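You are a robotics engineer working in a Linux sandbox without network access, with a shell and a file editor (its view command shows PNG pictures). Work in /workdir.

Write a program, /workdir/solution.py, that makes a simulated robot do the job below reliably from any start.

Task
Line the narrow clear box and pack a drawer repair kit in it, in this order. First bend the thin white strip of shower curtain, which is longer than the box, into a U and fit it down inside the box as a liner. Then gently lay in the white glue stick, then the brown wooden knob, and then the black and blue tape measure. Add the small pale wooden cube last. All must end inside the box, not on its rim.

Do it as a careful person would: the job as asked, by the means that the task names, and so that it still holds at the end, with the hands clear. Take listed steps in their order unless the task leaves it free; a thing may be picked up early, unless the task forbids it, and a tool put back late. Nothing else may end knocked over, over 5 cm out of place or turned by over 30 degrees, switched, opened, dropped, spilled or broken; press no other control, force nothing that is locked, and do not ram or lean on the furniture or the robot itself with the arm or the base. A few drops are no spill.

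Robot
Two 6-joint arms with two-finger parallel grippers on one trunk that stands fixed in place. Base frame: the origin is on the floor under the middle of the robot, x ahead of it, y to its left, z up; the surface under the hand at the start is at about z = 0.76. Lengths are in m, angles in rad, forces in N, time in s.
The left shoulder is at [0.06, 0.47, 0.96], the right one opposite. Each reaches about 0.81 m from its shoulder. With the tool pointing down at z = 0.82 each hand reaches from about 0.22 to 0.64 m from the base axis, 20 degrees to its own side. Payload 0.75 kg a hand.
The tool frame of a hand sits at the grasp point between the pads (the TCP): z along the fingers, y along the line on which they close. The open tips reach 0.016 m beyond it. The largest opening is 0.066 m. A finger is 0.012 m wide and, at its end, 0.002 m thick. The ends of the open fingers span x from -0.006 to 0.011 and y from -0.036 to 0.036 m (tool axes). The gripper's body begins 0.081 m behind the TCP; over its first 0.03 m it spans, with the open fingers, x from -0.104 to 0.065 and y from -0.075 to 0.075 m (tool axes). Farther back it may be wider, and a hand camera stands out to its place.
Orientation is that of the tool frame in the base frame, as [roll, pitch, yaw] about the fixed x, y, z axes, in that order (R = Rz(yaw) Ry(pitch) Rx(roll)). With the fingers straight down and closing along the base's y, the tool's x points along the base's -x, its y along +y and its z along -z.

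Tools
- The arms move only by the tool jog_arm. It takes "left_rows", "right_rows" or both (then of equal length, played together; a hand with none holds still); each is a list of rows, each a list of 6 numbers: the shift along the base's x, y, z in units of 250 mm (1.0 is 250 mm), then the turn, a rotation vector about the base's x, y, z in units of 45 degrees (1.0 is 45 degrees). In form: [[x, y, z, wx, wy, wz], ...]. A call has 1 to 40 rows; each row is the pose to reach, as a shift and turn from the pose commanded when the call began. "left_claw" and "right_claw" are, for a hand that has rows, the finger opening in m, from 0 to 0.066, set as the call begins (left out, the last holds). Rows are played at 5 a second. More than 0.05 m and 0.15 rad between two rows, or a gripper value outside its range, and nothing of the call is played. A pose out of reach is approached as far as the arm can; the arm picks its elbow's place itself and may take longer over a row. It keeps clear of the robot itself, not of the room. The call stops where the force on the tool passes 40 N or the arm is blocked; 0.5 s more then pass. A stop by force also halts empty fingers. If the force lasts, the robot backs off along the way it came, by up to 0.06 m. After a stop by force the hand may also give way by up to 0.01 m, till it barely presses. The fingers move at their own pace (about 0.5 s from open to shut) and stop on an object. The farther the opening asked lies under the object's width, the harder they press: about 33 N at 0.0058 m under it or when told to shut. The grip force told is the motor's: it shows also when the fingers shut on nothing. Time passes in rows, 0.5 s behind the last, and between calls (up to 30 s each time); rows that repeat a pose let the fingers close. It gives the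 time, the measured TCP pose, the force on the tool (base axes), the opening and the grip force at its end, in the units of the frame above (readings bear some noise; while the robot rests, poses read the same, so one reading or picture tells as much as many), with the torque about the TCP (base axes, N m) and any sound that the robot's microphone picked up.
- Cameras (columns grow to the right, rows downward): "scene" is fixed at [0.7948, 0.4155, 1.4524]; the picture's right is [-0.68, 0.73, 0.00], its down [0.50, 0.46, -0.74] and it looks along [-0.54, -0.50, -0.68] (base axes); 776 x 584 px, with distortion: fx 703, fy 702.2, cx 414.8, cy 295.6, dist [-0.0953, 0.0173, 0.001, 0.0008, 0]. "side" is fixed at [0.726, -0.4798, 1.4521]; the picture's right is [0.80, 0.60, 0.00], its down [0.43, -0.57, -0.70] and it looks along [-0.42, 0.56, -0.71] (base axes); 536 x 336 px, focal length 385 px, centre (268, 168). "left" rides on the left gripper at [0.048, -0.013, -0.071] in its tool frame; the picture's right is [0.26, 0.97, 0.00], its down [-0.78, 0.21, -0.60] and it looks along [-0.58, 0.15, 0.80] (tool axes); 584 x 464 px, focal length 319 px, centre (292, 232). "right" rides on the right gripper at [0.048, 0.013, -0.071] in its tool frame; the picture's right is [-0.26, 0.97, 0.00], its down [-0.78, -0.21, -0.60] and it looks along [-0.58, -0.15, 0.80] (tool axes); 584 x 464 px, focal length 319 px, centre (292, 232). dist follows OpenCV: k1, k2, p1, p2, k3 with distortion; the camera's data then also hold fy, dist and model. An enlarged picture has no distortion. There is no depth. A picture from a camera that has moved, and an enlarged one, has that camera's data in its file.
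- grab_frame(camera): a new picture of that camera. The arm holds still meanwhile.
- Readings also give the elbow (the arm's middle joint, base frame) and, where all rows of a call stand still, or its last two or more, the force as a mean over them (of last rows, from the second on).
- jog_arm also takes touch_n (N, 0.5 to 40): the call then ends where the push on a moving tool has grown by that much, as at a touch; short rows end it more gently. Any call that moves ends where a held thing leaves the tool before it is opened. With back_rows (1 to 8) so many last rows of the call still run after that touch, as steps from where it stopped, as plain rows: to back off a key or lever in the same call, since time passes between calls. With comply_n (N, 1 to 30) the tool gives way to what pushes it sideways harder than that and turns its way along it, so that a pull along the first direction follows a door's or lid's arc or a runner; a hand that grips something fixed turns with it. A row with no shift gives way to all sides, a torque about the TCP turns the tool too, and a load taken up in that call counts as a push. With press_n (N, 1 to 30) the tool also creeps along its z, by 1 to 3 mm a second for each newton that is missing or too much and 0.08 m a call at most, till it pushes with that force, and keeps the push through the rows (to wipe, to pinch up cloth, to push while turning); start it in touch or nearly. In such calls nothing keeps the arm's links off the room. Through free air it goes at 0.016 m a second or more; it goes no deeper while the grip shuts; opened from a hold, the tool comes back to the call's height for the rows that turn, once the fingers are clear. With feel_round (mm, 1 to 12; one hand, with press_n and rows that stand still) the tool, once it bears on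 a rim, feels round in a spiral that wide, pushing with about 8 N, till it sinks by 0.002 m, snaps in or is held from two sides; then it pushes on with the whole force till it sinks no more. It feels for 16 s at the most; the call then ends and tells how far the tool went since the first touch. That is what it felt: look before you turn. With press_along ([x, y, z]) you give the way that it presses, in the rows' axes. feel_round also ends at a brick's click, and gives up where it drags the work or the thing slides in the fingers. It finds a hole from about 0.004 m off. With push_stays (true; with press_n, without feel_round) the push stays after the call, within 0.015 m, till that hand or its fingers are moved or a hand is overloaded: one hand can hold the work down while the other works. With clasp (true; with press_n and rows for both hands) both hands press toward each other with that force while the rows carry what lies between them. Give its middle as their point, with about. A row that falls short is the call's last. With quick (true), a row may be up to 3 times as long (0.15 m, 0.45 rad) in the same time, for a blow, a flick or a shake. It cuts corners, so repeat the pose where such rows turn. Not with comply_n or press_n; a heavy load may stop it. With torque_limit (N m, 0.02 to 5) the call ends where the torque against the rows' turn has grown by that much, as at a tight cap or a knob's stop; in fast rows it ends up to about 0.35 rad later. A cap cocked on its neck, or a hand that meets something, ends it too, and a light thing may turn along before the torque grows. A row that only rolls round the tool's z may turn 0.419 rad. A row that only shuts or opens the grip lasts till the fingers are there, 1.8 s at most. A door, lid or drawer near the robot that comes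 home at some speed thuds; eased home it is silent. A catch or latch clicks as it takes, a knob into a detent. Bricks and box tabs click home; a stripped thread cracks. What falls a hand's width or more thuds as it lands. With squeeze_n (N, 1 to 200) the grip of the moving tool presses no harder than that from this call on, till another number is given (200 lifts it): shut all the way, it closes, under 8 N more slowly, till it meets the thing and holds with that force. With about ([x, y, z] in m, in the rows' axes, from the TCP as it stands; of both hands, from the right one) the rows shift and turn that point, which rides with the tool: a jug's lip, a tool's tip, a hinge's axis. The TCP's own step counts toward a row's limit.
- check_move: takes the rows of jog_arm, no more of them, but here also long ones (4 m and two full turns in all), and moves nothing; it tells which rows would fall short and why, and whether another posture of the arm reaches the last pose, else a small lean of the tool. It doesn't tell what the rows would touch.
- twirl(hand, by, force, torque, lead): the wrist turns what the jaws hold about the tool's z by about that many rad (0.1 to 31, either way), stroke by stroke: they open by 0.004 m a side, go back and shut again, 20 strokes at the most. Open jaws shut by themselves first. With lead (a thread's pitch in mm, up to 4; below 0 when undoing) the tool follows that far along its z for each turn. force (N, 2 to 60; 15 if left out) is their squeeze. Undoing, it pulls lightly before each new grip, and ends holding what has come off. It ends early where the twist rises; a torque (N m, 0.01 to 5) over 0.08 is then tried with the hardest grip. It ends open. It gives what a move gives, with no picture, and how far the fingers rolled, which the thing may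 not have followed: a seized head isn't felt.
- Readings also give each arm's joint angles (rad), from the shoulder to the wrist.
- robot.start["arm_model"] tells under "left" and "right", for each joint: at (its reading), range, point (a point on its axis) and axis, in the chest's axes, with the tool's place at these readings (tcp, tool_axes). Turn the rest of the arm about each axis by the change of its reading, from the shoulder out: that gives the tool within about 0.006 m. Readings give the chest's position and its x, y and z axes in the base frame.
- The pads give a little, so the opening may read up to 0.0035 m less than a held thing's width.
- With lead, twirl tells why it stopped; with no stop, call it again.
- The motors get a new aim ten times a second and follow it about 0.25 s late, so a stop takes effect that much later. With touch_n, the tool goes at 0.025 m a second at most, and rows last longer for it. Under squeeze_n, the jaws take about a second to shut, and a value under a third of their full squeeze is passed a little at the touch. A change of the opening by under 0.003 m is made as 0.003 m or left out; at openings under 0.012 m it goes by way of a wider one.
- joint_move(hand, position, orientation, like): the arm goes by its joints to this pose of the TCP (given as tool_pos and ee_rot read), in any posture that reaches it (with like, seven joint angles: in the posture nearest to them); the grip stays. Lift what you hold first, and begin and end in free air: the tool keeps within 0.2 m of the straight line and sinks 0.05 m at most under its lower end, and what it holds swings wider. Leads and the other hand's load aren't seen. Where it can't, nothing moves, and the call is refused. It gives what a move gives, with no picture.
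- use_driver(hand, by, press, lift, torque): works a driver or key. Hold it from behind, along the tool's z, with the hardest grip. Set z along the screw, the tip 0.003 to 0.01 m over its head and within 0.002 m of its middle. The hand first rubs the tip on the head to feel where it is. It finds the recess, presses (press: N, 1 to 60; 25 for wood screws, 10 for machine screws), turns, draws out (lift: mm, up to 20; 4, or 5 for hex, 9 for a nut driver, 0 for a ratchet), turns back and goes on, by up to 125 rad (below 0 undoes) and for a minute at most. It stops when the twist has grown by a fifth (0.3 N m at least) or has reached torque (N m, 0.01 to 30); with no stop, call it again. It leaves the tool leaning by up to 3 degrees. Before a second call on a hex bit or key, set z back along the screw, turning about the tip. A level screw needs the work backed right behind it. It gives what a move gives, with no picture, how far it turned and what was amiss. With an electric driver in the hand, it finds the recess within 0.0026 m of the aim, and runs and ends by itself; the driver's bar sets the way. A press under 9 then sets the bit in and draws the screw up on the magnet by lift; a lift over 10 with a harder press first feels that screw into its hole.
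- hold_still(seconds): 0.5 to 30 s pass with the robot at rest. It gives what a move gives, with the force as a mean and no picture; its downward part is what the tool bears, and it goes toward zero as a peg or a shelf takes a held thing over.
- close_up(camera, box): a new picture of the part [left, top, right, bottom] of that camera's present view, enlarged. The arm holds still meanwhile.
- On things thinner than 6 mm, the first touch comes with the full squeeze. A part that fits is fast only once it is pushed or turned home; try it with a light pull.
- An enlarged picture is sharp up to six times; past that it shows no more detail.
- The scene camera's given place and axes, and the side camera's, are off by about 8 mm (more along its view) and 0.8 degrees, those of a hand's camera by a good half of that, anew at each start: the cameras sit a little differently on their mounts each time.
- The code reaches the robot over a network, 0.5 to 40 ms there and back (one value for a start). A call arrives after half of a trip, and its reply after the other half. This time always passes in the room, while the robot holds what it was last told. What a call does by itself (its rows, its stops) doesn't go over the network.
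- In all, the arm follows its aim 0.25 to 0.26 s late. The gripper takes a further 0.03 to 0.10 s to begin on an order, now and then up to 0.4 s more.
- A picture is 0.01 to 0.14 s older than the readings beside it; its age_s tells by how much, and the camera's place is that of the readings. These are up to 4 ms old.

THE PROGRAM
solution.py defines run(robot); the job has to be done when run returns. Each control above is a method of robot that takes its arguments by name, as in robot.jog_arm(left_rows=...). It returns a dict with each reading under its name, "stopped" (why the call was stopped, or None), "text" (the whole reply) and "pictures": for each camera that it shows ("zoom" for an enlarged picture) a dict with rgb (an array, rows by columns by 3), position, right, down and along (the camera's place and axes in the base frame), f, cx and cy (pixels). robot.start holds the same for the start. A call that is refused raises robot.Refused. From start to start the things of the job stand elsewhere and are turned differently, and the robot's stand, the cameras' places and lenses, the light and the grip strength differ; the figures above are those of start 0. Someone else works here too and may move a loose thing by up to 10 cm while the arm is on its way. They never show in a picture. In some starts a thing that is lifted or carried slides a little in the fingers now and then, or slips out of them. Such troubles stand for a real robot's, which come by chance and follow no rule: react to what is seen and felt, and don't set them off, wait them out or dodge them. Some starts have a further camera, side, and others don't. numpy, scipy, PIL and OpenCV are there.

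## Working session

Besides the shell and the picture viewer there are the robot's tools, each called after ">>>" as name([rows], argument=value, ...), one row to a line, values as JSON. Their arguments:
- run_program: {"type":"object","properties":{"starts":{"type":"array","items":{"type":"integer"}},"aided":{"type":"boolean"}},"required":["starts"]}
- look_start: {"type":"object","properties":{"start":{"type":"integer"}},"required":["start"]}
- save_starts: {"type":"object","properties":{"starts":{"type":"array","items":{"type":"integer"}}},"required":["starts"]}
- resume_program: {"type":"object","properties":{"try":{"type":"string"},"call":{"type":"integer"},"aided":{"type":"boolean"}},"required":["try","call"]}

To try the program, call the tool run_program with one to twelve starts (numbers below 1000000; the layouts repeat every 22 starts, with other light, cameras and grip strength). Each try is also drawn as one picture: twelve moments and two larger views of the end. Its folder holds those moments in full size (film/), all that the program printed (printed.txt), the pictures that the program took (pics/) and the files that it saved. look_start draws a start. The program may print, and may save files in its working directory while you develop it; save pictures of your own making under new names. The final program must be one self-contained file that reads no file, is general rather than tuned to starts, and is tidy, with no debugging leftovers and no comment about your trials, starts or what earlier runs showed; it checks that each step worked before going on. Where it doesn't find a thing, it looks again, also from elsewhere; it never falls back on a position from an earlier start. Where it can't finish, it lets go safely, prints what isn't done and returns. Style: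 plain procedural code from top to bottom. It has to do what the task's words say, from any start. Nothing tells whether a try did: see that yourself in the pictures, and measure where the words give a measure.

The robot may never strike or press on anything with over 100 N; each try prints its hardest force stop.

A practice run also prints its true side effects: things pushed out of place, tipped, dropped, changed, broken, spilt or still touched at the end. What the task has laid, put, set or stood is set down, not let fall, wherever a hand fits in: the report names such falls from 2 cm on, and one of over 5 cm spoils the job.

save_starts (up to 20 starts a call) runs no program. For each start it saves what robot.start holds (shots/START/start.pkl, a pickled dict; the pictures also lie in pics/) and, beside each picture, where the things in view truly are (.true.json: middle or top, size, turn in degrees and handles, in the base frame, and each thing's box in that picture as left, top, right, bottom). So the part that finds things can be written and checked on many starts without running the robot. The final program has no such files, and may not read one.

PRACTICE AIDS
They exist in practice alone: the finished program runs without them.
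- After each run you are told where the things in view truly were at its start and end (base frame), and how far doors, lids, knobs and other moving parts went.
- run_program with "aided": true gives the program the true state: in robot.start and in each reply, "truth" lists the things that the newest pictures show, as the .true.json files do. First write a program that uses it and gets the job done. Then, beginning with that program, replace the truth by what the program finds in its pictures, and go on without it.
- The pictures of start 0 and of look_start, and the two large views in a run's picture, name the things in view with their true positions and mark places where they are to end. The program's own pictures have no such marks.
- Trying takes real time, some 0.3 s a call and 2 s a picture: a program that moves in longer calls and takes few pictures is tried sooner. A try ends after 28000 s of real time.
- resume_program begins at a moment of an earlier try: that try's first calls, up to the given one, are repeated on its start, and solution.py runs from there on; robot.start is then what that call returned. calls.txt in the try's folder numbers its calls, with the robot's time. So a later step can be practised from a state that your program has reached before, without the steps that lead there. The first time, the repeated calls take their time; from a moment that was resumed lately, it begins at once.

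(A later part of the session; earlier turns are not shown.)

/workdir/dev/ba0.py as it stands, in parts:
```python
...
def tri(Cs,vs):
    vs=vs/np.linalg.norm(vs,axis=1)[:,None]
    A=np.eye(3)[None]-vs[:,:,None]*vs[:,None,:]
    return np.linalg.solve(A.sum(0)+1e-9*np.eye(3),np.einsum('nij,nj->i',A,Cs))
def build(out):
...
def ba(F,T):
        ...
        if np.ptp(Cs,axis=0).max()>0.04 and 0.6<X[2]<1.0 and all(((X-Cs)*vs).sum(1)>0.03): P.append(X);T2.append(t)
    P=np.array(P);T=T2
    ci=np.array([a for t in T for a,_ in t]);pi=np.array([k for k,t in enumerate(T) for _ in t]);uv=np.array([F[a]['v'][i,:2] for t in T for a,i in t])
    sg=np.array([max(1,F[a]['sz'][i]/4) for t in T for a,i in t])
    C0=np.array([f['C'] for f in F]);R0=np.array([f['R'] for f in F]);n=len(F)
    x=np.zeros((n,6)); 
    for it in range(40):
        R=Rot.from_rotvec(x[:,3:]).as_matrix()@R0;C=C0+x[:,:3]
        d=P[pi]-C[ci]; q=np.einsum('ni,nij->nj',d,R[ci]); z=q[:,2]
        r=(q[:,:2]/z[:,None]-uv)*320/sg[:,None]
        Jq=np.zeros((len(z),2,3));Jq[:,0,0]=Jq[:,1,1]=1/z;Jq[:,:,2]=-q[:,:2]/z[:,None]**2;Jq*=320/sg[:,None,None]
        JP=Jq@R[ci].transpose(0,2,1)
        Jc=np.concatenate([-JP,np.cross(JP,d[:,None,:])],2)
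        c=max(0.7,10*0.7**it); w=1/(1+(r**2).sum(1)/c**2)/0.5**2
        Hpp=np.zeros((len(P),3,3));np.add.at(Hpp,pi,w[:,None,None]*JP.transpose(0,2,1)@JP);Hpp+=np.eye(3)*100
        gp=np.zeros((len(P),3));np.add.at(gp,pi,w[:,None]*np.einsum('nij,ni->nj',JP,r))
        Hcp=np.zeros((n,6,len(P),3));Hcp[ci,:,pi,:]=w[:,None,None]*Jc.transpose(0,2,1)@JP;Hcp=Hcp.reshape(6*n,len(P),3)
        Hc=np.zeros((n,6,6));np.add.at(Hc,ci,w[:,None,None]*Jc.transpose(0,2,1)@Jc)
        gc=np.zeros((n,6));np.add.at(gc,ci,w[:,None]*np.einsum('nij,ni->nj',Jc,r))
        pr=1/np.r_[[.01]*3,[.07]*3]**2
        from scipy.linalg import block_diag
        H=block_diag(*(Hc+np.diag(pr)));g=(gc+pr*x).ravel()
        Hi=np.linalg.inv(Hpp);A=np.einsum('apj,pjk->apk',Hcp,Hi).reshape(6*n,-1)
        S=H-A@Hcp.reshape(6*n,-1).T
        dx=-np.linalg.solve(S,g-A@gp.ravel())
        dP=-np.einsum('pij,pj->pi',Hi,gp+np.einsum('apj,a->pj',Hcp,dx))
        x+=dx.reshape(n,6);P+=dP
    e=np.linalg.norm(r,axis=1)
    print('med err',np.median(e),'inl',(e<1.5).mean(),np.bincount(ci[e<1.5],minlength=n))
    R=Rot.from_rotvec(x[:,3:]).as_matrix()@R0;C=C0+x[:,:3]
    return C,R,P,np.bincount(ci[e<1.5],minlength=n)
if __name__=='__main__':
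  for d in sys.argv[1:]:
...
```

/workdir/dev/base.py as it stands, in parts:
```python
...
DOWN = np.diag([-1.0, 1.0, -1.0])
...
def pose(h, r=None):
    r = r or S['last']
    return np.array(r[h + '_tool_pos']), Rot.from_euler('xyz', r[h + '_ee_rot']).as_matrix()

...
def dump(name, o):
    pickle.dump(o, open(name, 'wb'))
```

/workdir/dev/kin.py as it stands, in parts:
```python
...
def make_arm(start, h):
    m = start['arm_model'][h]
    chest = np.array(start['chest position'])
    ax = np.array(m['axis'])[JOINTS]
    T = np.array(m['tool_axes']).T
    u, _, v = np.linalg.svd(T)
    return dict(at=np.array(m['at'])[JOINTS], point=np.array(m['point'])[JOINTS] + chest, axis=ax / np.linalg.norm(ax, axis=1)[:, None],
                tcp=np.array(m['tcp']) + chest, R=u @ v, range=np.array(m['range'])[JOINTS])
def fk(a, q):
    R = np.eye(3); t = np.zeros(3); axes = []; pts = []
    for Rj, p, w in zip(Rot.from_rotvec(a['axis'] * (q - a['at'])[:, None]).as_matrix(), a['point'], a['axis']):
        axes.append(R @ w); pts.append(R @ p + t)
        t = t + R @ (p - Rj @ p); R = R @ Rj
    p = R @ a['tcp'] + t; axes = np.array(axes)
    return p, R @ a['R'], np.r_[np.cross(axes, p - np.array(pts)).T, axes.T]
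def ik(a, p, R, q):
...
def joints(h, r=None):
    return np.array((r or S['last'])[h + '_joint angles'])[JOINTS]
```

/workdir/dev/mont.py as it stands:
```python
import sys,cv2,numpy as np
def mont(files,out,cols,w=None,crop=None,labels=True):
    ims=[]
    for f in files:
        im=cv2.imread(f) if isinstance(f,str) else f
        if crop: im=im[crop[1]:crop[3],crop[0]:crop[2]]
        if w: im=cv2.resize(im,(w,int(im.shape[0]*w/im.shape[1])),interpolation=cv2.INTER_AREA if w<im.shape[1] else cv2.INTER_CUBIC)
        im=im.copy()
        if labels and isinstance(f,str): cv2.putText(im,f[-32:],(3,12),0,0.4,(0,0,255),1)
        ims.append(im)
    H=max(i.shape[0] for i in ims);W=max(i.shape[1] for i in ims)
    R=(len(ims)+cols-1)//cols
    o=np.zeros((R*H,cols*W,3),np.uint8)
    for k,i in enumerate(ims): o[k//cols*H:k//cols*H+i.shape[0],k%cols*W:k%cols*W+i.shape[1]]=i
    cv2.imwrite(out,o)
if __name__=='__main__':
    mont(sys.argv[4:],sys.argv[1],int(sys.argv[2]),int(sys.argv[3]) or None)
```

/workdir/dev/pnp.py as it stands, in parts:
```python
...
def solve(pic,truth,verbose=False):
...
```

>>> run_program(starts=[0,2,3], aided=true)

```text
start 0: the program ran to its end; ended at 100 s after 146 calls; force stops 0; side effects: none; picture: runs/006_start0/film.png
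truly, at the start (base frame, m): shower curtain scrap middle [0.37, -0.2, 0.761], its own corners [[0.264, -0.178, 0.76], [0.268, -0.238, 0.76], [0.476, -0.222, 0.76], [0.472, -0.162, 0.76]], 100% lying open; ring box top [0.4, 0.0, 0.764], turned -90.0 degrees; glue stick middle [0.28, 0.0, 0.774], turned 0.0 degrees; old wooden knob middle [0.42, 0.259, 0.773], turned -31.0 degrees; tape measure middle [0.333, 0.239, 0.793], turned -162.0 degrees; wooden block middle [0.459, -0.262, 0.772], turned -40.0 degrees; ring box middle [0.4, 0.0, 0.79], turned -90.0 degrees; trial board middle [0.28, 0.0, 0.764], turned -90.0 degrees; gem cluster middle [0.524, -0.178, 0.763], turned -15.0 degrees; gem cluster middle [0.552, -0.116, 0.763], turned -70.0 degrees; clear gem middle [0.528, 0.063, 0.767], turned -137.0 degrees; clear gem middle [0.549, 0.047, 0.767], turned -8.0 degrees; gem cluster middle [0.537, -0.337, 0.763], turned 40.0 degrees; clear gem middle [0.536, 0.088, 0.767], turned 155.0 degrees; white dish middle [0.555, 0.075, 0.773], turned -90.0 degrees; clear gem middle [0.557, 0.071, 0.767], turned -133.0 degrees
truly, at the end (base frame, m): shower curtain scrap middle [0.37, -0.2, 0.761], its own corners [[0.264, -0.178, 0.76], [0.268, -0.238, 0.76], [0.476, -0.222, 0.76], [0.472, -0.162, 0.76]], 100% lying open; ring box top [0.4, 0.0, 0.764], turned -90.0 degrees; glue stick middle [0.28, 0.0, 0.774], turned 0.0 degrees; old wooden knob middle [0.42, 0.259, 0.773], turned -31.0 degrees; tape measure middle [0.333, 0.239, 0.793], turned -162.0 degrees; wooden block middle [0.459, -0.262, 0.772], turned -40.0 degrees; ring box middle [0.4, 0.0, 0.79], turned -90.0 degrees; clear gem middle [0.528, 0.063, 0.767], turned -137.0 degrees; clear gem middle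 [0.536, 0.088, 0.767], turned 155.0 degrees; white dish middle [0.555, 0.075, 0.773], turned -90.0 degrees; clear gem middle [0.557, 0.071, 0.767], turned -133.0 degrees; clear gem middle [0.549, 0.047, 0.767], turned -8.0 degrees; clear gem middle [0.564, 0.093, 0.767], turned -67.0 degrees; black gem middle [0.532, 0.205, 0.767], turned 67.0 degrees; clear gem middle [0.585, 0.077, 0.767], turned -128.0 degrees; orange gem middle [0.559, 0.209, 0.767], turned -83.0 degrees

start 2: the program ran to its end; ended at 99 s after 146 calls; force stops 0; side effects: none; picture: runs/006_start2/film.png
truly, at the start (base frame, m): shower curtain scrap middle [0.37, -0.2, 0.761], its own corners [[0.264, -0.178, 0.76], [0.268, -0.238, 0.76], [0.476, -0.222, 0.76], [0.472, -0.162, 0.76]], 100% lying open; ring box top [0.407, 0.002, 0.764], turned -97.0 degrees; glue stick middle [0.28, 0.0, 0.774], turned 0.0 degrees; old wooden knob middle [0.307, 0.18, 0.773], turned 177.0 degrees; tape measure middle [0.407, 0.311, 0.793], turned 20.0 degrees; wooden block middle [0.342, -0.266, 0.772], turned 161.0 degrees; ring box middle [0.407, 0.002, 0.79], turned -97.0 degrees; trial board middle [0.28, 0.0, 0.764], turned -90.0 degrees; gem cluster middle [0.524, -0.178, 0.763], turned -15.0 degrees; gem cluster middle [0.552, -0.116, 0.763], turned -70.0 degrees; clear gem middle [0.528, 0.063, 0.767], turned -137.0 degrees; clear gem middle [0.536, 0.088, 0.767], turned 155.0 degrees; black gem middle [0.532, 0.205, 0.767], turned 67.0 degrees; white dish middle [0.555, 0.075, 0.773], turned -90.0 degrees; clear gem middle [0.549, 0.047, 0.767], turned -8.0 degrees; clear gem middle [0.557, 0.071, 0.767], turned -133.0 degrees
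truly, at the end (base frame, m): shower curtain scrap middle [0.37, -0.2, 0.761], its own corners [[0.264, -0.178, 0.76], [0.268, -0.238, 0.76], [0.476, -0.222, 0.76], [0.472, -0.162, 0.76]], 100% lying open; ring box top [0.407, 0.002, 0.764], turned -97.0 degrees; glue stick middle [0.28, 0.0, 0.774], turned 0.0 degrees; old wooden knob middle [0.307, 0.18, 0.773], turned 177.0 degrees; tape measure middle [0.407, 0.311, 0.793], turned 20.0 degrees; wooden block middle [0.342, -0.266, 0.772], turned 161.0 degrees; ring box middle [0.407, 0.002, 0.79], turned -97.0 degrees; black gem middle [0.532, 0.205, 0.767], turned 67.0 degrees; orange gem middle [0.53, 0.242, 0.767], turned 91.0 degrees; blue dish middle [0.555, 0.225, 0.773], turned -90.0 degrees; black gem middle [0.552, 0.231, 0.767], turned -136.0 degrees; orange gem middle [0.559, 0.209, 0.767], turned -83.0 degrees; clear gem middle [0.536, 0.088, 0.767], turned 155.0 degrees; trial board middle [0.28, 0.0, 0.764], turned -90.0 degrees; blue gem middle [0.563, 0.252, 0.767], turned -90.0 degrees; clear gem middle [0.528, 0.063, 0.767], turned -137.0 degrees

start 3: the program ran to its end; ended at 101 s after 146 calls; force stops 0; side effects: none; picture: runs/006_start3/film.png
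truly, at the start (base frame, m): shower curtain scrap middle [0.37, -0.2, 0.761], its own corners [[0.264, -0.178, 0.76], [0.268, -0.238, 0.76], [0.476, -0.222, 0.76], [0.472, -0.162, 0.76]], 100% lying open; ring box top [0.404, 0.019, 0.764], turned 97.0 degrees; glue stick middle [0.28, 0.0, 0.774], turned 0.0 degrees; old wooden knob middle [0.393, 0.16, 0.773], turned 146.0 degrees; tape measure middle [0.322, 0.232, 0.793], turned -104.0 degrees; wooden block middle [0.235, -0.369, 0.772], turned 129.0 degrees; ring box middle [0.404, 0.019, 0.79], turned 97.0 degrees; gem cluster middle [0.524, -0.178, 0.763], turned -15.0 degrees; gem cluster middle [0.552, -0.116, 0.763], turned -70.0 degrees; trial board middle [0.28, 0.0, 0.764], turned -90.0 degrees; gem cluster middle [0.537, -0.337, 0.763], turned 40.0 degrees; clear gem middle [0.549, 0.047, 0.767], turned -8.0 degrees; clear gem middle [0.528, 0.063, 0.767], turned -137.0 degrees; gem cluster middle [0.562, -0.396, 0.763], turned -82.0 degrees; clear gem middle [0.557, 0.071, 0.767], turned -133.0 degrees; white dish middle [0.555, 0.075, 0.773], turned -90.0 degrees
truly, at the end (base frame, m): shower curtain scrap middle [0.37, -0.2, 0.761], its own corners [[0.264, -0.178, 0.76], [0.268, -0.238, 0.76], [0.476, -0.222, 0.76], [0.472, -0.162, 0.76]], 100% lying open; ring box top [0.404, 0.019, 0.764], turned 97.0 degrees; glue stick middle [0.28, 0.0, 0.774], turned 0.0 degrees; old wooden knob middle [0.393, 0.16, 0.773], turned 146.0 degrees; tape measure middle [0.322, 0.232, 0.793], turned -104.0 degrees; wooden block middle [0.235, -0.369, 0.772], turned 129.0 degrees; ring box middle [0.404, 0.019, 0.79], turned 97.0 degrees; black gem middle [0.532, 0.205, 0.767], turned 67.0 degrees; orange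 gem middle [0.53, 0.242, 0.767], turned 91.0 degrees; blue dish middle [0.555, 0.225, 0.773], turned -90.0 degrees; black gem middle [0.552, 0.231, 0.767], turned -136.0 degrees; orange gem middle [0.559, 0.209, 0.767], turned -83.0 degrees; clear gem middle [0.536, 0.088, 0.767], turned 154.0 degrees; trial board middle [0.28, 0.0, 0.764], turned -90.0 degrees; blue gem middle [0.563, 0.252, 0.767], turned -90.0 degrees; clear gem middle [0.528, 0.063, 0.767], turned -137.0 degrees
```

```bash
cd /workdir; cat > dev/fric.py <<'E'
import sys,pickle,numpy as np
from scipy.spatial.transform import Rotation as Rot
exec(open('dev/base.py').read());exec(open('dev/kin.py').read())
np.set_printoptions(suppress=True,linewidth=200,precision=2)
for d in sys.argv[1:]:
    st,out=pickle.load(open(d+'/cal.pkl','rb'))
    for h in('right','left'):
        A=make_arm(st,h); O=[o for o in out if o['h']==h]
        fe=[]
        for o in O:
            p,R,_=fk(A,joints(h,o['st']));pm,Rm=pose(h,o['st']);fe.append(np.r_[(p-pm)*1e3,np.degrees(Rot.from_matrix(R@Rm.T).as_rotvec())])
        print(d,h,'fk err rms',np.sqrt(np.mean(np.square(fe),0)))
        E=np.array([joints(h,o['st'])-o['qc'] for o in O])*1e3; V=np.array([joints(h,o['st'])-o['qb'] for o in O])
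        for j in range(6):
            a=V[:,j]>0.02;b=V[:,j]<-0.02
            print('   j',j,'fwd %.1f +- %.1f'%(np.median(E[a,j]),E[a,j].std()),' back %.1f +- %.1f'%(np.median(E[b,j]),E[b,j].std()),'half %.1f bias %.1f'%((np.median(E[b,j])-np.median(E[a,j]))/2,(np.median(E[b,j])+np.median(E[a,j]))/2))
        if d==sys.argv[1] and h=='right':
            print(A)
            for e,v,o in zip(E,V,O): print(e.round(0),(v*1e3).round(0),o['qc'])
E
python3 dev/fric.py runs/006_start{0,2,3}
```

```text
runs/006_start0 right fk err rms [0.35 0.35 0.31 0.04 0.07 0.06]
   j 0 fwd -6.7 +- 4.1  back -3.7 +- 3.2 half 1.5 bias -5.2
   j 1 fwd -11.1 +- 7.0  back 17.9 +- 8.1 half 14.5 bias 3.4
   j 2 fwd -7.6 +- 6.6  back 10.3 +- 10.6 half 8.9 bias 1.4
   j 3 fwd 9.1 +- 7.0  back 7.1 +- 7.3 half -1.0 bias 8.1
   j 4 fwd 3.4 +- 8.0  back 12.5 +- 8.6 half 4.5 bias 8.0
   j 5 fwd -2.6 +- 6.2  back -2.9 +- 7.0 half -0.1 bias -2.7
{'at': array([0.9 , 0.29, 1.36, 0.  , 1.5 , 0.9 ]), 'point': array([[ 0.06, -0.47,  0.91],
       [ 0.06, -0.47,  0.96],
       [ 0.15, -0.36,  1.23],
       [ 0.27, -0.2 ,  1.21],
       [ 0.33, -0.12,  1.21],
       [ 0.33, -0.12,  1.1 ]]), 'axis': array([[ 0.  ,  0.  ,  1.  ],
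       [-0.79,  0.62,  0.  ],
       [-0.79,  0.62,  0.  ],
       [ 0.62,  0.78, -0.08],
       [-0.79,  0.62,  0.  ],
       [-0.01, -0.01, -1.  ]]), 'tcp': array([ 0.33, -0.12,  1.01]), 'R': array([[-1.  , -0.  , -0.01],
       [-0.  ,  1.  , -0.01],
       [ 0.01, -0.01, -1.  ]]), 'range': array([[-3.05,  3.05],
       [-1.82,  1.22],
       [ 0.03,  3.11],
       [-3.05,  3.05],
       [-1.83,  2.2 ],
       [-3.05,  3.05]])}
[ -3. -16.   0.  -3.   2.  -1.] [  42.  102.   83.   70. -497.  121.] [0.95 0.41 1.44 0.07 1.01 1.02]
[ -1. -22.  31.   5. -18.  -0.] [ -86.  291. -525.  -46.  558. -117.] [0.86 0.71 0.89 0.02 1.58 0.91]
[-2. -9. 11.  4. -5. -2.] [ 46.  30. -31. -47. -22.  75.] [ 0.91  0.72  0.88 -0.02  1.55  0.98]
[-7. 30. -8. 13. -2. -6.] [  35. -206.  312.  -75.   21. -536.] [ 0.95  0.48  1.21 -0.11  1.57  0.45]
[-4. 21. -5. 15. 11. -7.] [-210. -306.  396.  150. -170. -728.] [ 0.73  0.18  1.6   0.04  1.38 -0.28]
[-13.  19.  -8.  22.  12. -10.] [ 42.  -1.   2. -24.  54. -50.] [ 0.79  0.18  1.6   0.01  1.44 -0.32]
[-7. -5. -2. 18.  7. -6.] [ -14.  256. -534.  -56.  339.  349.] [ 0.77  0.46  1.07 -0.04  1.78  0.02]
[ -4.  32. -22.  16.  11.  -2.] [-194.   -1.  106.  -18.   14. -128.] [ 0.57  0.42  1.19 -0.06  1.79 -0.11]
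[ -5.  -2. -11.  13.  13.   2.] [ -10.   62. -178.   35.   85. -131.] [ 0.56  0.52  1.   -0.02  1.88 -0.24]
[ -7.   3. -12.   9.  19.  -2.] [  54.  114. -110.  152.  -73.  479.] [0.62 0.63 0.89 0.13 1.8  0.24]
[ -9.  31. -15.  16.  25.  -4.] [ -42. -299.  643.  140. -464. -714.] [ 0.58  0.3   1.54  0.27  1.33 -0.47]
[-11.  -2.  -2.  20.  17.  -3.] [ 28.   2. -46. -30.  10. -84.] [ 0.61  0.34  1.48  0.23  1.34 -0.56]
[-13. -10.  13.  16.  -2.  -7.] [ 250.  230. -474.   -5.  287.  457.] [ 0.86  0.58  0.99  0.23  1.65 -0.1 ]
[ -3.  31.  -8.  15.  14. -15.] [ -49. -157.  441.  -16. -606.   96.] [0.8  0.38 1.45 0.22 1.03 0.01]
[-5.  7.  8. 14.  6. -8.] [ -73.   -1.  -54.   59.   80. -118.] [ 0.73  0.4   1.38  0.28  1.12 -0.12]
[ -4.  29. -12.  15.   9.  -1.] [ -55. -161.  223.   62.  145. -208.] [ 0.67  0.22  1.63  0.34  1.26 -0.33]
[-3. 10. -2.  9.  1. -5.] [-226. -284.  281.   99.   93.  298.] [ 0.44 -0.05  1.9   0.44  1.36 -0.03]
[-10.  11.  -7.   8.  14.  -3.] [ 52. -21.  44. -35. -98. 184.] [ 0.5  -0.07  1.95  0.41  1.25  0.15]
[ -4. -19.  17.   3.  -8.  -0.] [  87.  296. -281. -229.   14.  663.] [0.58 0.26 1.64 0.19 1.28 0.81]
[ 0. 14.  3.  1. -3.  4.] [ 93. -66.  98. -26. -61.   7.] [0.67 0.16 1.75 0.16 1.22 0.81]
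[  1. -17.  17.   6.  -7.  -5.] [ -2.  16. -91. -64.  80.   3.] [0.67 0.2  1.65 0.09 1.3  0.82]
[ 0.  9. -4.  2.  0. 10.] [-293.  -23.  133.  289.  -61. -516.] [0.38 0.15 1.8  0.39 1.23 0.29]
[-12.  18. -10.  15.   9.  -6.] [ 174. -150.   36. -188.   -2. -114.] [ 0.57 -0.    1.84  0.18  1.22  0.2 ]
[ -5.  18. -13.  11.  16.  -6.] [ -75.  -56.   39.   28.  -29. -127.] [ 0.48 -0.06  1.89  0.22  1.19  0.07]
[-4.  3.  1.  1.  7.  4.] [ 129.  -51.  211.  269. -288.  183.] [ 0.61 -0.1   2.08  0.5   0.91  0.24]
[-9. -9. 14. 13.  8. -7.] [ -24.  297. -197.  427.   71. -921.] [ 0.59  0.21  1.87  0.91  0.98 -0.67]
[-12.  24.  -6.   5.  19. -10.] [ 16. -12.  64.  39. -63.  75.] [ 0.61  0.17  1.96  0.96  0.9  -0.59]
[-11.  23.  12.  24.   9. -18.] [ -68. -115.  -10. -281.   42.  164.] [ 0.54  0.05  1.93  0.66  0.96 -0.42]
[-4. 12. 12.  8. -2.  1.] [   8.  -89. -166. -262.  328.  804.] [ 0.54 -0.02  1.76  0.41  1.3   0.37]
[ -2.  16. -15.   0.   5.   6.] [-49. -53.   2.  47.  91.  89.] [ 0.49 -0.08  1.79  0.47  1.38  0.45]
[ -6.  19. -15.   3.  15.   7.] [-115.  -19.   92.  108. -143. -186.] [ 0.38 -0.1   1.88  0.57  1.23  0.26]
[ -7.  18. -17.   5.   6.  -4.] [ 128. -190.  115. -288.  -56.  328.] [ 0.51 -0.29  2.    0.28  1.18  0.6 ]
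[ -4. -16.   2.  -4.   3.   2.] [ 35.  19. -45.  18.  44. 120.] [ 0.54 -0.24  1.94  0.31  1.23  0.72]
[ -1. -18.   7.  -7.  -7.  11.] [-187.  204.  -96.  345.  111.   11.] [ 0.35 -0.03  1.84  0.66  1.35  0.72]
[ -5. -12.   9.   3.  -9.  13.] [ 132.  238. -457. -110.  222.  -79.] [0.49 0.2  1.38 0.54 1.57 0.64]
[ -5. -14.  14.   5.  -8.  11.] [  4.  40. -56. -75.  16. -58.] [0.49 0.24 1.32 0.46 1.59 0.58]
runs/006_start0 left fk err rms [0.42 0.28 0.29 0.05 0.05 0.05]
   j 0 fwd -7.0 +- 4.8  back -1.1 +- 4.5 half 2.9 bias -4.1
   j 1 fwd -15.9 +- 7.0  back 30.2 +- 5.8 half 23.1 bias 7.1
   j 2 fwd 1.0 +- 8.6  back 19.2 +- 9.2 half 9.1 bias 10.1
   j 3 fwd 3.5 +- 9.7  back 18.4 +- 10.0 half 7.5 bias 11.0
   j 4 fwd -7.5 +- 10.4  back 3.0 +- 10.9 half 5.2 bias -2.2
   j 5 fwd -4.8 +- 8.0  back 1.1 +- 6.1 half 2.9 bias -1.8
runs/006_start2 right fk err rms [0.26 0.28 0.32 0.06 0.05 0.06]
   j 0 fwd -5.6 +- 4.8  back -2.3 +- 3.9 half 1.7 bias -3.9
   j 1 fwd -10.9 +- 8.5  back 17.7 +- 9.7 half 14.3 bias 3.4
   j 2 fwd -4.5 +- 11.7  back 1.3 +- 14.0 half 2.9 bias -1.6
   j 3 fwd 11.8 +- 8.6  back 8.5 +- 7.7 half -1.7 bias 10.1
   j 4 fwd 4.2 +- 9.7  back 4.5 +- 11.1 half 0.1 bias 4.4
   j 5 fwd -2.1 +- 7.3  back -1.9 +- 7.6 half 0.1 bias -2.0
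runs/006_start2 left fk err rms [0.27 0.25 0.43 0.06 0.06 0.07]
   j 0 fwd -7.6 +- 5.6  back -1.8 +- 4.1 half 2.9 bias -4.7
   j 1 fwd -11.8 +- 5.4  back 21.3 +- 8.4 half 16.5 bias 4.7
   j 2 fwd -0.1 +- 9.2  back 9.0 +- 10.2 half 4.6 bias 4.4
   j 3 fwd 6.0 +- 8.3  back 12.6 +- 10.3 half 3.3 bias 9.3
   j 4 fwd 3.6 +- 6.2  back 4.7 +- 8.3 half 0.5 bias 4.2
   j 5 fwd -7.7 +- 7.2  back 1.2 +- 7.2 half 4.5 bias -3.2
runs/006_start3 right fk err rms [0.3  0.26 0.34 0.05 0.06 0.06]
   j 0 fwd -5.5 +- 6.0  back -3.2 +- 4.1 half 1.2 bias -4.4
   j 1 fwd -13.8 +- 4.3  back 16.5 +- 6.6 half 15.2 bias 1.4
   j 2 fwd -2.9 +- 5.6  back 11.0 +- 6.1 half 7.0 bias 4.1
   j 3 fwd 8.7 +- 8.2  back 5.1 +- 9.4 half -1.8 bias 6.9
   j 4 fwd -2.5 +- 6.4  back 4.3 +- 7.7 half 3.4 bias 0.9
   j 5 fwd -0.3 +- 6.5  back -1.1 +- 6.8 half -0.4 bias -0.7
runs/006_start3 left fk err rms [0.32 0.25 0.33 0.06 0.06 0.06]
   j 0 fwd -7.2 +- 3.6  back -2.5 +- 3.0 half 2.4 bias -4.8
   j 1 fwd -11.5 +- 6.1  back 21.4 +- 6.1 half 16.5 bias 5.0
   j 2 fwd 2.9 +- 10.0  back 16.2 +- 7.5 half 6.6 bias 9.6
   j 3 fwd 8.4 +- 6.3  back 14.6 +- 9.0 half 3.1 bias 11.5
   j 4 fwd -1.3 +- 5.9  back -1.2 +- 10.3 half 0.1 bias -1.2
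   j 5 fwd -7.8 +- 3.1  back -2.1 +- 6.1 half 2.9 bias -5.0
```

```bash
cd /workdir; cat > dev/ba1.py <<'E'
import os
from ba0 import *
from scipy.linalg import block_diag
exec(open('dev/base.py').read());exec(open('dev/kin.py').read())
def grav(A,q):
    # torque shape of unit masses at the TCP-ish, wrist and elbow
    p,R,J=fk(A,q)
    return J[2]-0.08*np.cross(J[3:].T,R[:,2])[:,2]
NP=6+6+6+6
def campose(f,A,th,x):
    q=f['q']; dq=th[:6]+th[6:12]*f['g']+th[12:18]*f['sv']
    p,R,J=fk(A,q+dq)
    C=p+R@(f['mt']+th[18:21]); Rc=R@Rot.from_rotvec(th[21:24]).as_matrix()@f['mR']
    Jc=J.copy();Jc[:3]+=np.cross(J[3:].T,C-p).T
    D=np.c_[Jc,Jc*f['g'],Jc*f['sv'],np.r_[R,np.zeros((3,3))],np.r_[np.zeros((3,3)),R]]
    return C+x[:3],Rot.from_rotvec(x[3:]).as_matrix()@Rc,D
def ba(F,T,st,prior,res=(0.001,0.004),verbose=True):
    A={h:make_arm(st,h) for h in('right','left')}
    for f in F:
        h=f['h'];s=f['o']['st'];f['q']=joints(h,s);p,R=pose(h,s)
        f['q'],_=ik(A[h],p,R,f['q'])
        f['mt']=(f['C']-p)@R;f['mR']=R.T@f['R'];f['g']=grav(A[h],f['q']);f['sv']=np.tanh((f['q']-f['o']['qb'])/0.02)
    P=[];T2=[]
    for t in T:
        Cs=np.array([F[a]['C'] for a,_ in t]);vs=np.array([F[a]['R']@F[a]['v'][i] for a,i in t])
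        X=tri(Cs,vs)
        if np.ptp(Cs,axis=0).max()>0.04 and 0.6<X[2]<1.0 and all(((X-Cs)*vs).sum(1)>0.03): P.append(X);T2.append(t)
    P=np.array(P);T=T2
    ci=np.array([a for t in T for a,_ in t]);pi=np.array([k for k,t in enumerate(T) for _ in t]);uv=np.array([F[a]['v'][i,:2] for t in T for a,i in t])
    sg=np.array([max(1,F[a]['sz'][i]/4) for t in T for a,i in t]);n=len(F)
    x=np.zeros((n,6)); th=np.zeros((2,NP)); hi=[int(f['h']=='left') for f in F]
    for it in range(25):
        cp=[campose(f,A[f['h']],th[k],xx) for f,k,xx in zip(F,hi,x)]
        C=np.array([c[0] for c in cp]);R=np.array([c[1] for c in cp])
        D=np.zeros((6*n,2*NP+6*n));D[:,2*NP:]=np.eye(6*n)
        for a,(c,k) in enumerate(zip(cp,hi)): D[6*a:6*a+6,k*NP:(k+1)*NP]=c[2]
        d=P[pi]-C[ci]; q=np.einsum('ni,nij->nj',d,R[ci]); z=q[:,2]
        r=(q[:,:2]/z[:,None]-uv)*320/sg[:,None]
        Jq=np.zeros((len(z),2,3));Jq[:,0,0]=Jq[:,1,1]=1/z;Jq[:,:,2]=-q[:,:2]/z[:,None]**2;Jq*=320/sg[:,None,None]
        JP=Jq@R[ci].transpose(0,2,1)
        Jc=np.concatenate([-JP,np.cross(JP,d[:,None,:])],2)
        c=max(0.7,20*0.7**it); w=1/(1+(r**2).sum(1)/c**2)/0.5**2
        Hpp=np.zeros((len(P),3,3));np.add.at(Hpp,pi,w[:,None,None]*JP.transpose(0,2,1)@JP);Hpp+=np.eye(3)*100
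        gp=np.zeros((len(P),3));np.add.at(gp,pi,w[:,None]*np.einsum('nij,ni->nj',JP,r))
        Hcp=np.zeros((n,6,len(P),3));Hcp[ci,:,pi,:]=w[:,None,None]*Jc.transpose(0,2,1)@JP;Hcp=Hcp.reshape(6*n,len(P),3)
        Hc=np.zeros((n,6,6));np.add.at(Hc,ci,w[:,None,None]*Jc.transpose(0,2,1)@Jc)
        gc=np.zeros((n,6));np.add.at(gc,ci,w[:,None]*np.einsum('nij,ni->nj',Jc,r))
        Hi=np.linalg.inv(Hpp);B=(Hcp.transpose(1,0,2)@Hi).transpose(1,0,2).reshape(6*n,-1)
        S_=block_diag(*Hc)-B@Hcp.reshape(6*n,-1).T; g=gc.ravel()-B@gp.ravel()
        pr=1/np.r_[prior,prior,np.tile(np.repeat(res,3),n)]**2; y=np.r_[th.ravel(),x.ravel()]
        H=D.T@S_@D+np.diag(pr)
        dy=-np.linalg.solve(H,D.T@g+pr*y); dx=D@dy
        P+=-np.einsum('pij,pj->pi',Hi,gp+np.einsum('apj,a->pj',Hcp,dx))
        th+=dy[:2*NP].reshape(2,NP);x+=dy[2*NP:].reshape(n,6)
    e=np.linalg.norm(r,axis=1);cnt=np.bincount(ci[e<1.5],minlength=n)
    sd=np.sqrt(np.diag(np.linalg.inv(H)))[:2*NP].reshape(2,NP)
    print('med err %.3f inl %.3f'%(np.median(e),(e<1.5).mean()),'resid rms mm',np.sqrt((x[cnt>25,:3]**2).mean(0))*1e3,'deg',np.degrees(np.sqrt((x[cnt>25,3:]**2).mean(0))),(cnt>25).sum())
    if verbose:
      for k in range(2):
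        print('  off',th[k,:6]*1e3,'sd',sd[k,:6]*1e3);print('  sag',th[k,6:12]*1e3,'sd',sd[k,6:12]*1e3);print('  bkl',th[k,12:18]*1e3,'sd',sd[k,12:18]*1e3);print('  mnt',th[k,18:]*1e3,'sd',sd[k,18:]*1e3)
      Q=P[np.abs(P[:,2]-0.762)<0.015]
      from scipy.optimize import least_squares
      s=least_squares(lambda a:Q[:,2]-a[0]-a[1]*(Q[:,0]-.45)-a[2]*Q[:,1],[.76,0,0],loss='cauchy',f_scale=.001);print('  plane',s.x*1e3,np.median(np.abs(s.fun))*1e3,len(Q))
    return th,x,P,C,R,cnt
if __name__=='__main__':
  for d in sys.argv[1:]:
    st,out=pickle.load(open(d+'/cal.pkl','rb'))
    if not os.path.exists(d+'/ft.pkl'): pickle.dump(build(out),open(d+'/ft.pkl','wb'))
    F,T=pickle.load(open(d+'/ft.pkl','rb'))
    e=1e-6
    print(d)
    ba(F,T,st,np.r_[[.05]*6,[e]*6,[e]*6,[.005]*3,[.02]*3],verbose=False)
    ba(F,T,st,np.r_[[.05]*6,[.1]*6,[e]*6,[.005]*3,[.02]*3],verbose=False)
    ba(F,T,st,np.r_[[.05]*6,[.1]*6,[.01]*6,[.005]*3,[.02]*3])
E
time PYTHONPATH=dev python3 dev/ba1.py runs/006_start{0,2,3}
```

```text
Traceback (most recent call last):
  File "/workdir/dev/ba1.py", line 2, in <module>
    from ba0 import *
  File "/workdir/dev/ba0.py", line 1, in <module>
    import pickle,sys,numpy as np,cv2,time
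ModuleNotFoundError: No module named 'cv2'

real	0m0.137s
user	0m0.211s
sys	0m0.008s
```

```bash
cd /workdir; time python3 dev/ba1.py runs/006_start{0,2,3}
```

```text
[ 55 124 124  52 109 109  69 105 105  69 125 125  53 109 109  97 111 111 109 113 113  59 114 114  88 138 138  76 177 177 127 195 195  88 184 184 103 177 177  88 104 104  42 103  88  55 141 141  58
 111 111  89 171 171  36 137 137  43 143 143  39  72  65  40  98  98  66 130 130  45 104 104] 2248
runs/006_start0
med err 0.343 inl 0.836 resid rms mm [0.31 0.41 0.28] deg [0.07 0.05 0.04] 72
med err 0.343 inl 0.836 resid rms mm [0.31 0.41 0.27] deg [0.06 0.05 0.04] 72
med err 0.343 inl 0.836 resid rms mm [0.3  0.4  0.25] deg [0.07 0.05 0.04] 72
  off [ -8.24   3.51   1.56 -16.67  37.16  -7.42] sd [ 1.77  6.72 11.25  2.14  2.45 18.31]
  sag [  0.    -1.06  20.79 -14.45 -14.83   0.  ] sd [100.     9.67  34.16  30.22  46.21 100.  ]
  bkl [-0.19  0.07 -0.07 -0.18 -0.01 -0.29] sd [0.44 0.6  0.64 0.68 0.74 0.71]
  mnt [ 0.93  2.3   8.62  7.25  3.37 -2.59] sd [ 0.52  0.98  0.74  1.56  1.62 18.23]
  off [ 13.94  -1.15   0.29  -1.37 -24.51 122.11] sd [ 1.6   6.64 12.46  1.63  2.79 18.41]
  sag [ 0.   -8.5  -1.2   7.95 20.79 -0.1 ] sd [100.     9.74  36.5   36.57  50.46 100.  ]
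  bkl [-0.1  -0.68 -0.99 -0.11 -0.55 -0.4 ] sd [0.38 0.65 0.75 0.77 0.82 0.7 ]
  mnt [ -3.78  -1.77  -3.7    0.6   -0.77 -17.07] sd [ 0.55  0.93  0.98  1.66  1.49 18.3 ]
  plane [763.29  -7.2   11.4 ] 3.295485324512506 1038
[ 67 117 117  49 150 150  71 130 130  87 239 239  67 151 151 128 159 159 123 117 123  83 165 165 118 164 164 102 200 200 165 239 239 121 204 204 114 181 181 114 124 124  36  97  65  53 149 149 106
 208 208 100 173 173  45 160 160  45 225 225  49 132 135  21  95  95  51 124 124  69 151 151] 2648
runs/006_start2
med err 0.353 inl 0.838 resid rms mm [0.49 0.34 0.36] deg [0.06 0.06 0.04] 71
med err 0.353 inl 0.838 resid rms mm [0.5  0.35 0.33] deg [0.05 0.06 0.04] 71
med err 0.353 inl 0.838 resid rms mm [0.47 0.34 0.32] deg [0.05 0.06 0.05] 71
  off [-7.64 -0.89  6.8  19.05 20.18  6.06] sd [ 1.7   6.42 10.83  2.01  2.35 18.39]
  sag [ 0.    5.69  1.97 17.17 10.18 -0.08] sd [100.     9.23  32.95  29.96  45.45 100.  ]
  bkl [ 0.05  0.02 -0.24  0.09 -0.06 -0.14] sd [0.44 0.58 0.64 0.68 0.74 0.71]
  mnt [-3.9  -0.77  4.38  3.69  4.67  0.95] sd [ 0.48  0.9   0.72  1.51  1.59 18.3 ]
  off [-14.57 -16.72  10.59  40.44  22.34  12.53] sd [ 1.5   6.18 11.54  1.64  2.45 18.36]
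  sag [  0.   -19.42  11.85  20.99   4.62   0.16] sd [100.     9.32  33.94  26.79  50.31 100.  ]
  bkl [-0.39 -0.62 -0.77 -0.43 -0.44 -0.28] sd [0.4  0.6  0.68 0.76 0.76 0.7 ]
  mnt [-1.48  3.5   2.64  4.78 -0.73 -5.01] sd [ 0.55  0.98  0.8   1.78  1.79 18.28]
  plane [764.56  -2.91   9.42] 3.1513154628122737 1113
[ 53 133 133  46 145 145  82 126 126  83 181 181  66 127 127 110 122 130 120 110 120  74 139 139 111 141 141  96 159 159 139 189 189  96 196 196  79 142 142  79 112 112  30  63  59  39  95  95  76
 131 131  60 132 132  36 113 113  42 165 165  37  99 108  27 118 118  62 119 112  71 119 113] 2096
runs/006_start3
med err 0.305 inl 0.859 resid rms mm [0.35 0.36 0.41] deg [0.09 0.06 0.05] 71
med err 0.305 inl 0.859 resid rms mm [0.36 0.36 0.4 ] deg [0.08 0.06 0.05] 71
med err 0.306 inl 0.858 resid rms mm [0.33 0.36 0.37] deg [0.08 0.06 0.04] 71
  off [ 10.36   0.02   6.59 -33.11  -6.26 -52.81] sd [ 1.74  6.49 11.19  2.07  2.41 18.35]
  sag [  0.     3.35  26.8  -10.95 -27.6   -0.04] sd [100.     9.38  34.04  30.17  46.61 100.  ]
  bkl [ 0.01 -0.09 -0.5  -0.36 -0.19 -0.11] sd [0.44 0.59 0.65 0.7  0.77 0.71]
  mnt [ -2.29   0.54 -10.18  -5.9    6.11 -10.03] sd [ 0.51  0.95  0.76  1.52  1.61 18.26]
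  off [-22.34  -0.28   1.3   60.61  -0.03 -35.17] sd [ 1.54  6.29 11.6   1.66  2.46 18.32]
  sag [ 0.   -4.34 14.31 27.36 28.49 -0.09] sd [100.     9.41  34.07  27.16  49.76 100.  ]
  bkl [-0.29 -0.7  -1.1  -0.35 -1.02 -0.63] sd [0.41 0.61 0.71 0.76 0.77 0.7 ]
  mnt [ 1.15  2.82  7.92 -0.46 -1.73  2.9 ] sd [ 0.55  1.03  0.82  1.85  1.83 18.25]
  plane [762.99   3.72   8.52] 3.125454296084123 887
real	5m40.080s
user	10m51.499s
sys	0m3.337s
```

```bash
cd /workdir; cat > dev/fric2.py <<'E'
import sys,pickle,numpy as np
from scipy.spatial.transform import Rotation as Rot
from scipy.optimize import least_squares
exec(open('dev/base.py').read());exec(open('dev/kin.py').read())
np.set_printoptions(suppress=True,linewidth=200,precision=1)
def grav(A,q):
    p,R,J=fk(A,q)
    return J[2]-0.08*np.cross(J[3:].T,R[:,2])[:,2]
for d in sys.argv[1:]:
    st,out=pickle.load(open(d+'/cal.pkl','rb'))
    for h in('right','left'):
        A=make_arm(st,h); O=[o for o in out if o['h']==h][1:]
        rows=[];y=[];Vs=[]
        for k,o in enumerate(O):
            q=joints(h,o['st']);p,R,J=fk(A,q);Ji=np.linalg.inv(J)
            B=Ji@np.block([[np.eye(3),np.zeros((3,3))],[np.zeros((3,3)),R]])
            V=q-o['qb']
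            rows.append(np.c_[B,-np.diag(np.tanh(V/0.02)),np.diag(grav(A,q))]);y.append(q-o['qc']);Vs.append(V)
        X=np.vstack(rows);y=np.concatenate(y)
        x=np.linalg.lstsq(np.r_[X,np.eye(18)*0.03],np.r_[y,np.zeros(18)],rcond=None)[0]
        r=(y-X@x).reshape(-1,6)
        print(d,h,'cart',x[:6]*1e3,'fric',x[6:12]*1e3,'grav',x[12:]*1e3,'res',r.std(0)*1e3, 'start rot', Rot.from_matrix(pose(h,st)[1].T@DOWN).as_rotvec()*1e3)
        if d==sys.argv[1] and h=='right':
            for a,b in zip((y-X[:,:6]@x[:6]).reshape(-1,6),Vs): print((a*1e3).round(0),(b*1e3).round(0))
E
python3 dev/fric2.py runs/006_start{0,2,3}
```

```text
runs/006_start0 right cart [  1.3   0.4   8.1 -16.4 -13.9   0.4] fric [ 2.3 17.9  9.1  3.4  5.1  3. ] grav [ -0.  -39.6 -30.1 -60.3 -48.2  -0.2] res [2.4 6.5 6.  2.2 4.3 3.1] start rot [-8.6 -9.   1.6]
[  0.  -5.  28.   6. -11.  -0.] [ -86.  291. -525.  -46.  558. -117.]
[-1.  8.  7.  6.  3. -2.] [ 46.  30. -31. -47. -22.  75.]
[-2. 45. -4.  5. -1.  1.] [  35. -206.  312.  -75.   21. -536.]
[ 7. 29. 11. -4. -4.  6.] [-210. -306.  396.  150. -170. -728.]
[-1. 27. 10.  3. -6.  2.] [ 42.  -1.   2. -24.  54. -50.]
[ 1. -0. 19.  3. -5. -2.] [ -14.  256. -534.  -56.  339.  349.]
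[ 4. 38. -2.  1. -3.  2.] [-194.   -1.  106.  -18.   14. -128.]
[ 3. -2. 17. -5. -6.  4.] [ -10.   62. -178.   35.   85. -131.]
[-1. 12.  1. -4. 14. -3.] [  54.  114. -110.  152.  -73.  479.]
[ 1. 37. -1. -3.  7.  3.] [ -42. -299.  643.  140. -464. -714.]
[-1.  3. 16.  0. -3.  5.] [ 28.   2. -46. -30.  10. -84.]
[ -4.  -4.  28.  -1. -11.  -6.] [ 250.  230. -474.   -5.  287.  457.]
[ 5. 43. -4. -4. 10. -1.] [ -49. -157.  441.  -16. -606.   96.]
[ 3. 17. 15. -6. -1.  3.] [ -73.   -1.  -54.   59.   80. -118.]
[ 6. 37. -1. -4. -5.  7.] [ -55. -161.  223.   62.  145. -208.]
[ 6. 22.  8. -5. -9. -4.] [-226. -284.  281.   99.   93.  298.]
[-3. 25.  2. -4.  6. -2.] [ 52. -21.  44. -35. -98. 184.]
[-3. -1. 19.  3. -7. -3.] [  87.  296. -281. -229.   14.  663.]
[ 1. 32.  5.  1. -3.  2.] [ 93. -66.  98. -26. -61.   7.]
[ 2.  0. 21.  6. -7. -6.] [ -2.  16. -91. -64.  80.   3.]
[ 5. 26. -1. -7. -2.  9.] [-293.  -23.  133.  289.  -61. -516.]
[-5. 31. -1.  2.  2.  1.] [ 174. -150.   36. -188.   -2. -114.]
[ 4. 30. -2. -5.  6.  3.] [ -75.  -56.   39.   28.  -29. -127.]
[ 1. 20.  5. -8.  3.  6.] [ 129.  -51.  211.  269. -288.  183.]
[-2.  1. 20. -4. -6. -3.] [ -24.  297. -197.  427.   71. -921.]
[ -5.  36.  -3. -11.   8.  -5.] [ 16. -12.  64.  39. -63.  75.]
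[ -3.  34.  19.   6.  -4. -10.] [ -68. -115.  -10. -281.   42.  164.]
[ 1. 25. 21. -1. -5. -1.] [   8.  -89. -166. -262.  328.  804.]
[ 2. 29. -5. -7.  3.  1.] [-49. -53.   2.  47.  91.  89.]
[-2. 31. -6. -6. 13.  2.] [-115.  -19.   92.  108. -143. -186.]
[-3. 31. -5.  1.  3. -6.] [ 128. -190.  115. -288.  -56.  328.]
[-2. -4. 14. -5.  1. -3.] [ 35.  19. -45.  18.  44. 120.]
[-1. -3. 16. -7. -5. -4.] [-187.  204.  -96.  345.  111.   11.]
[-2. -2. 20. -1. -8.  4.] [ 132.  238. -457. -110.  222.  -79.]
[-2. -5. 25. -1. -8.  4.] [  4.  40. -56. -75.  16. -58.]
runs/006_start0 left cart [ -1.5   1.    8.   14.5 -13.4   2.3] fric [ 2.8 23.1 10.3  1.9  6.1  4. ] grav [  0.  -55.8 -12.1 -83.5  28.   -0.8] res [1.8 8.5 4.9 2.2 3.9 3.4] start rot [ 8.6 -7.  -1.6]
runs/006_start2 right cart [ -0.4   0.7   9.9 -20.4 -15.3  -0.1] fric [ 3.1 17.   6.3  2.8  1.8  4.1] grav [  -0.   -56.8  -12.4 -108.4  -75.5   -0.2] res [3.2 5.5 7.9 2.9 5.  3.9] start rot [-10.6  -9.    1.6]
runs/006_start2 left cart [ -0.8   0.7   8.7  15.4 -11.1   2. ] fric [ 2.3 17.   8.4  2.4  3.6  4.7] grav [ -0.  -44.  -14.3  -9.2 -10.8   0.8] res [3.3 8.  5.9 2.9 4.2 4.3] start rot [ 8.6 -9.  -1.6]
runs/006_start3 right cart [  0.    0.2   7.  -14.1 -15.2  -0.6] fric [ 2.9 17.5  7.9  2.4  4.6  3.3] grav [ -0.  -43.9 -15.4 -48.3 -81.5  -0.1] res [2.6 5.1 4.5 2.4 4.  3.2] start rot [-8.6 -9.   1.6]
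runs/006_start3 left cart [-0.8  1.   7.  15.7 -9.3  1.3] fric [ 3.7 17.3  7.7  2.   3.7  3.4] grav [  0.  -42.6 -23.7 -28.7  40.2  -0.2] res [1.9 8.  6.  2.7 4.6 3.1] start rot [10.6 -7.   0.4]
```

```bash
cd /workdir; cat > dev/fm.py <<'E'
import pickle,numpy as np,cv2
from mont import mont
ims=[]
for s in (0,2,3):
    st,out=pickle.load(open(f'runs/006_start{s}/cal.pkl','rb'))
    for h in('right','left'):
        g=np.percentile([o['pic']['rgb'] for o in out if o['h']==h][:12],75,axis=0)
        g=(255*(g/255)**0.5).astype(np.uint8)
        if s==0: ims.append(g[...,::-1])
        else: ims.append(cv2.resize(np.hstack([g[140:280,130:220],g[140:280,370:460]]) if h=='left' and 0 else np.hstack([g[130:270,120:210],g[130:270,380:470]]),None,fx=3.24,fy=3.24,interpolation=cv2.INTER_CUBIC)[...,::-1])
mont(ims,'/tmp/m.png',2)
E
python3 dev/fm.py
```

```text
(no output)
```

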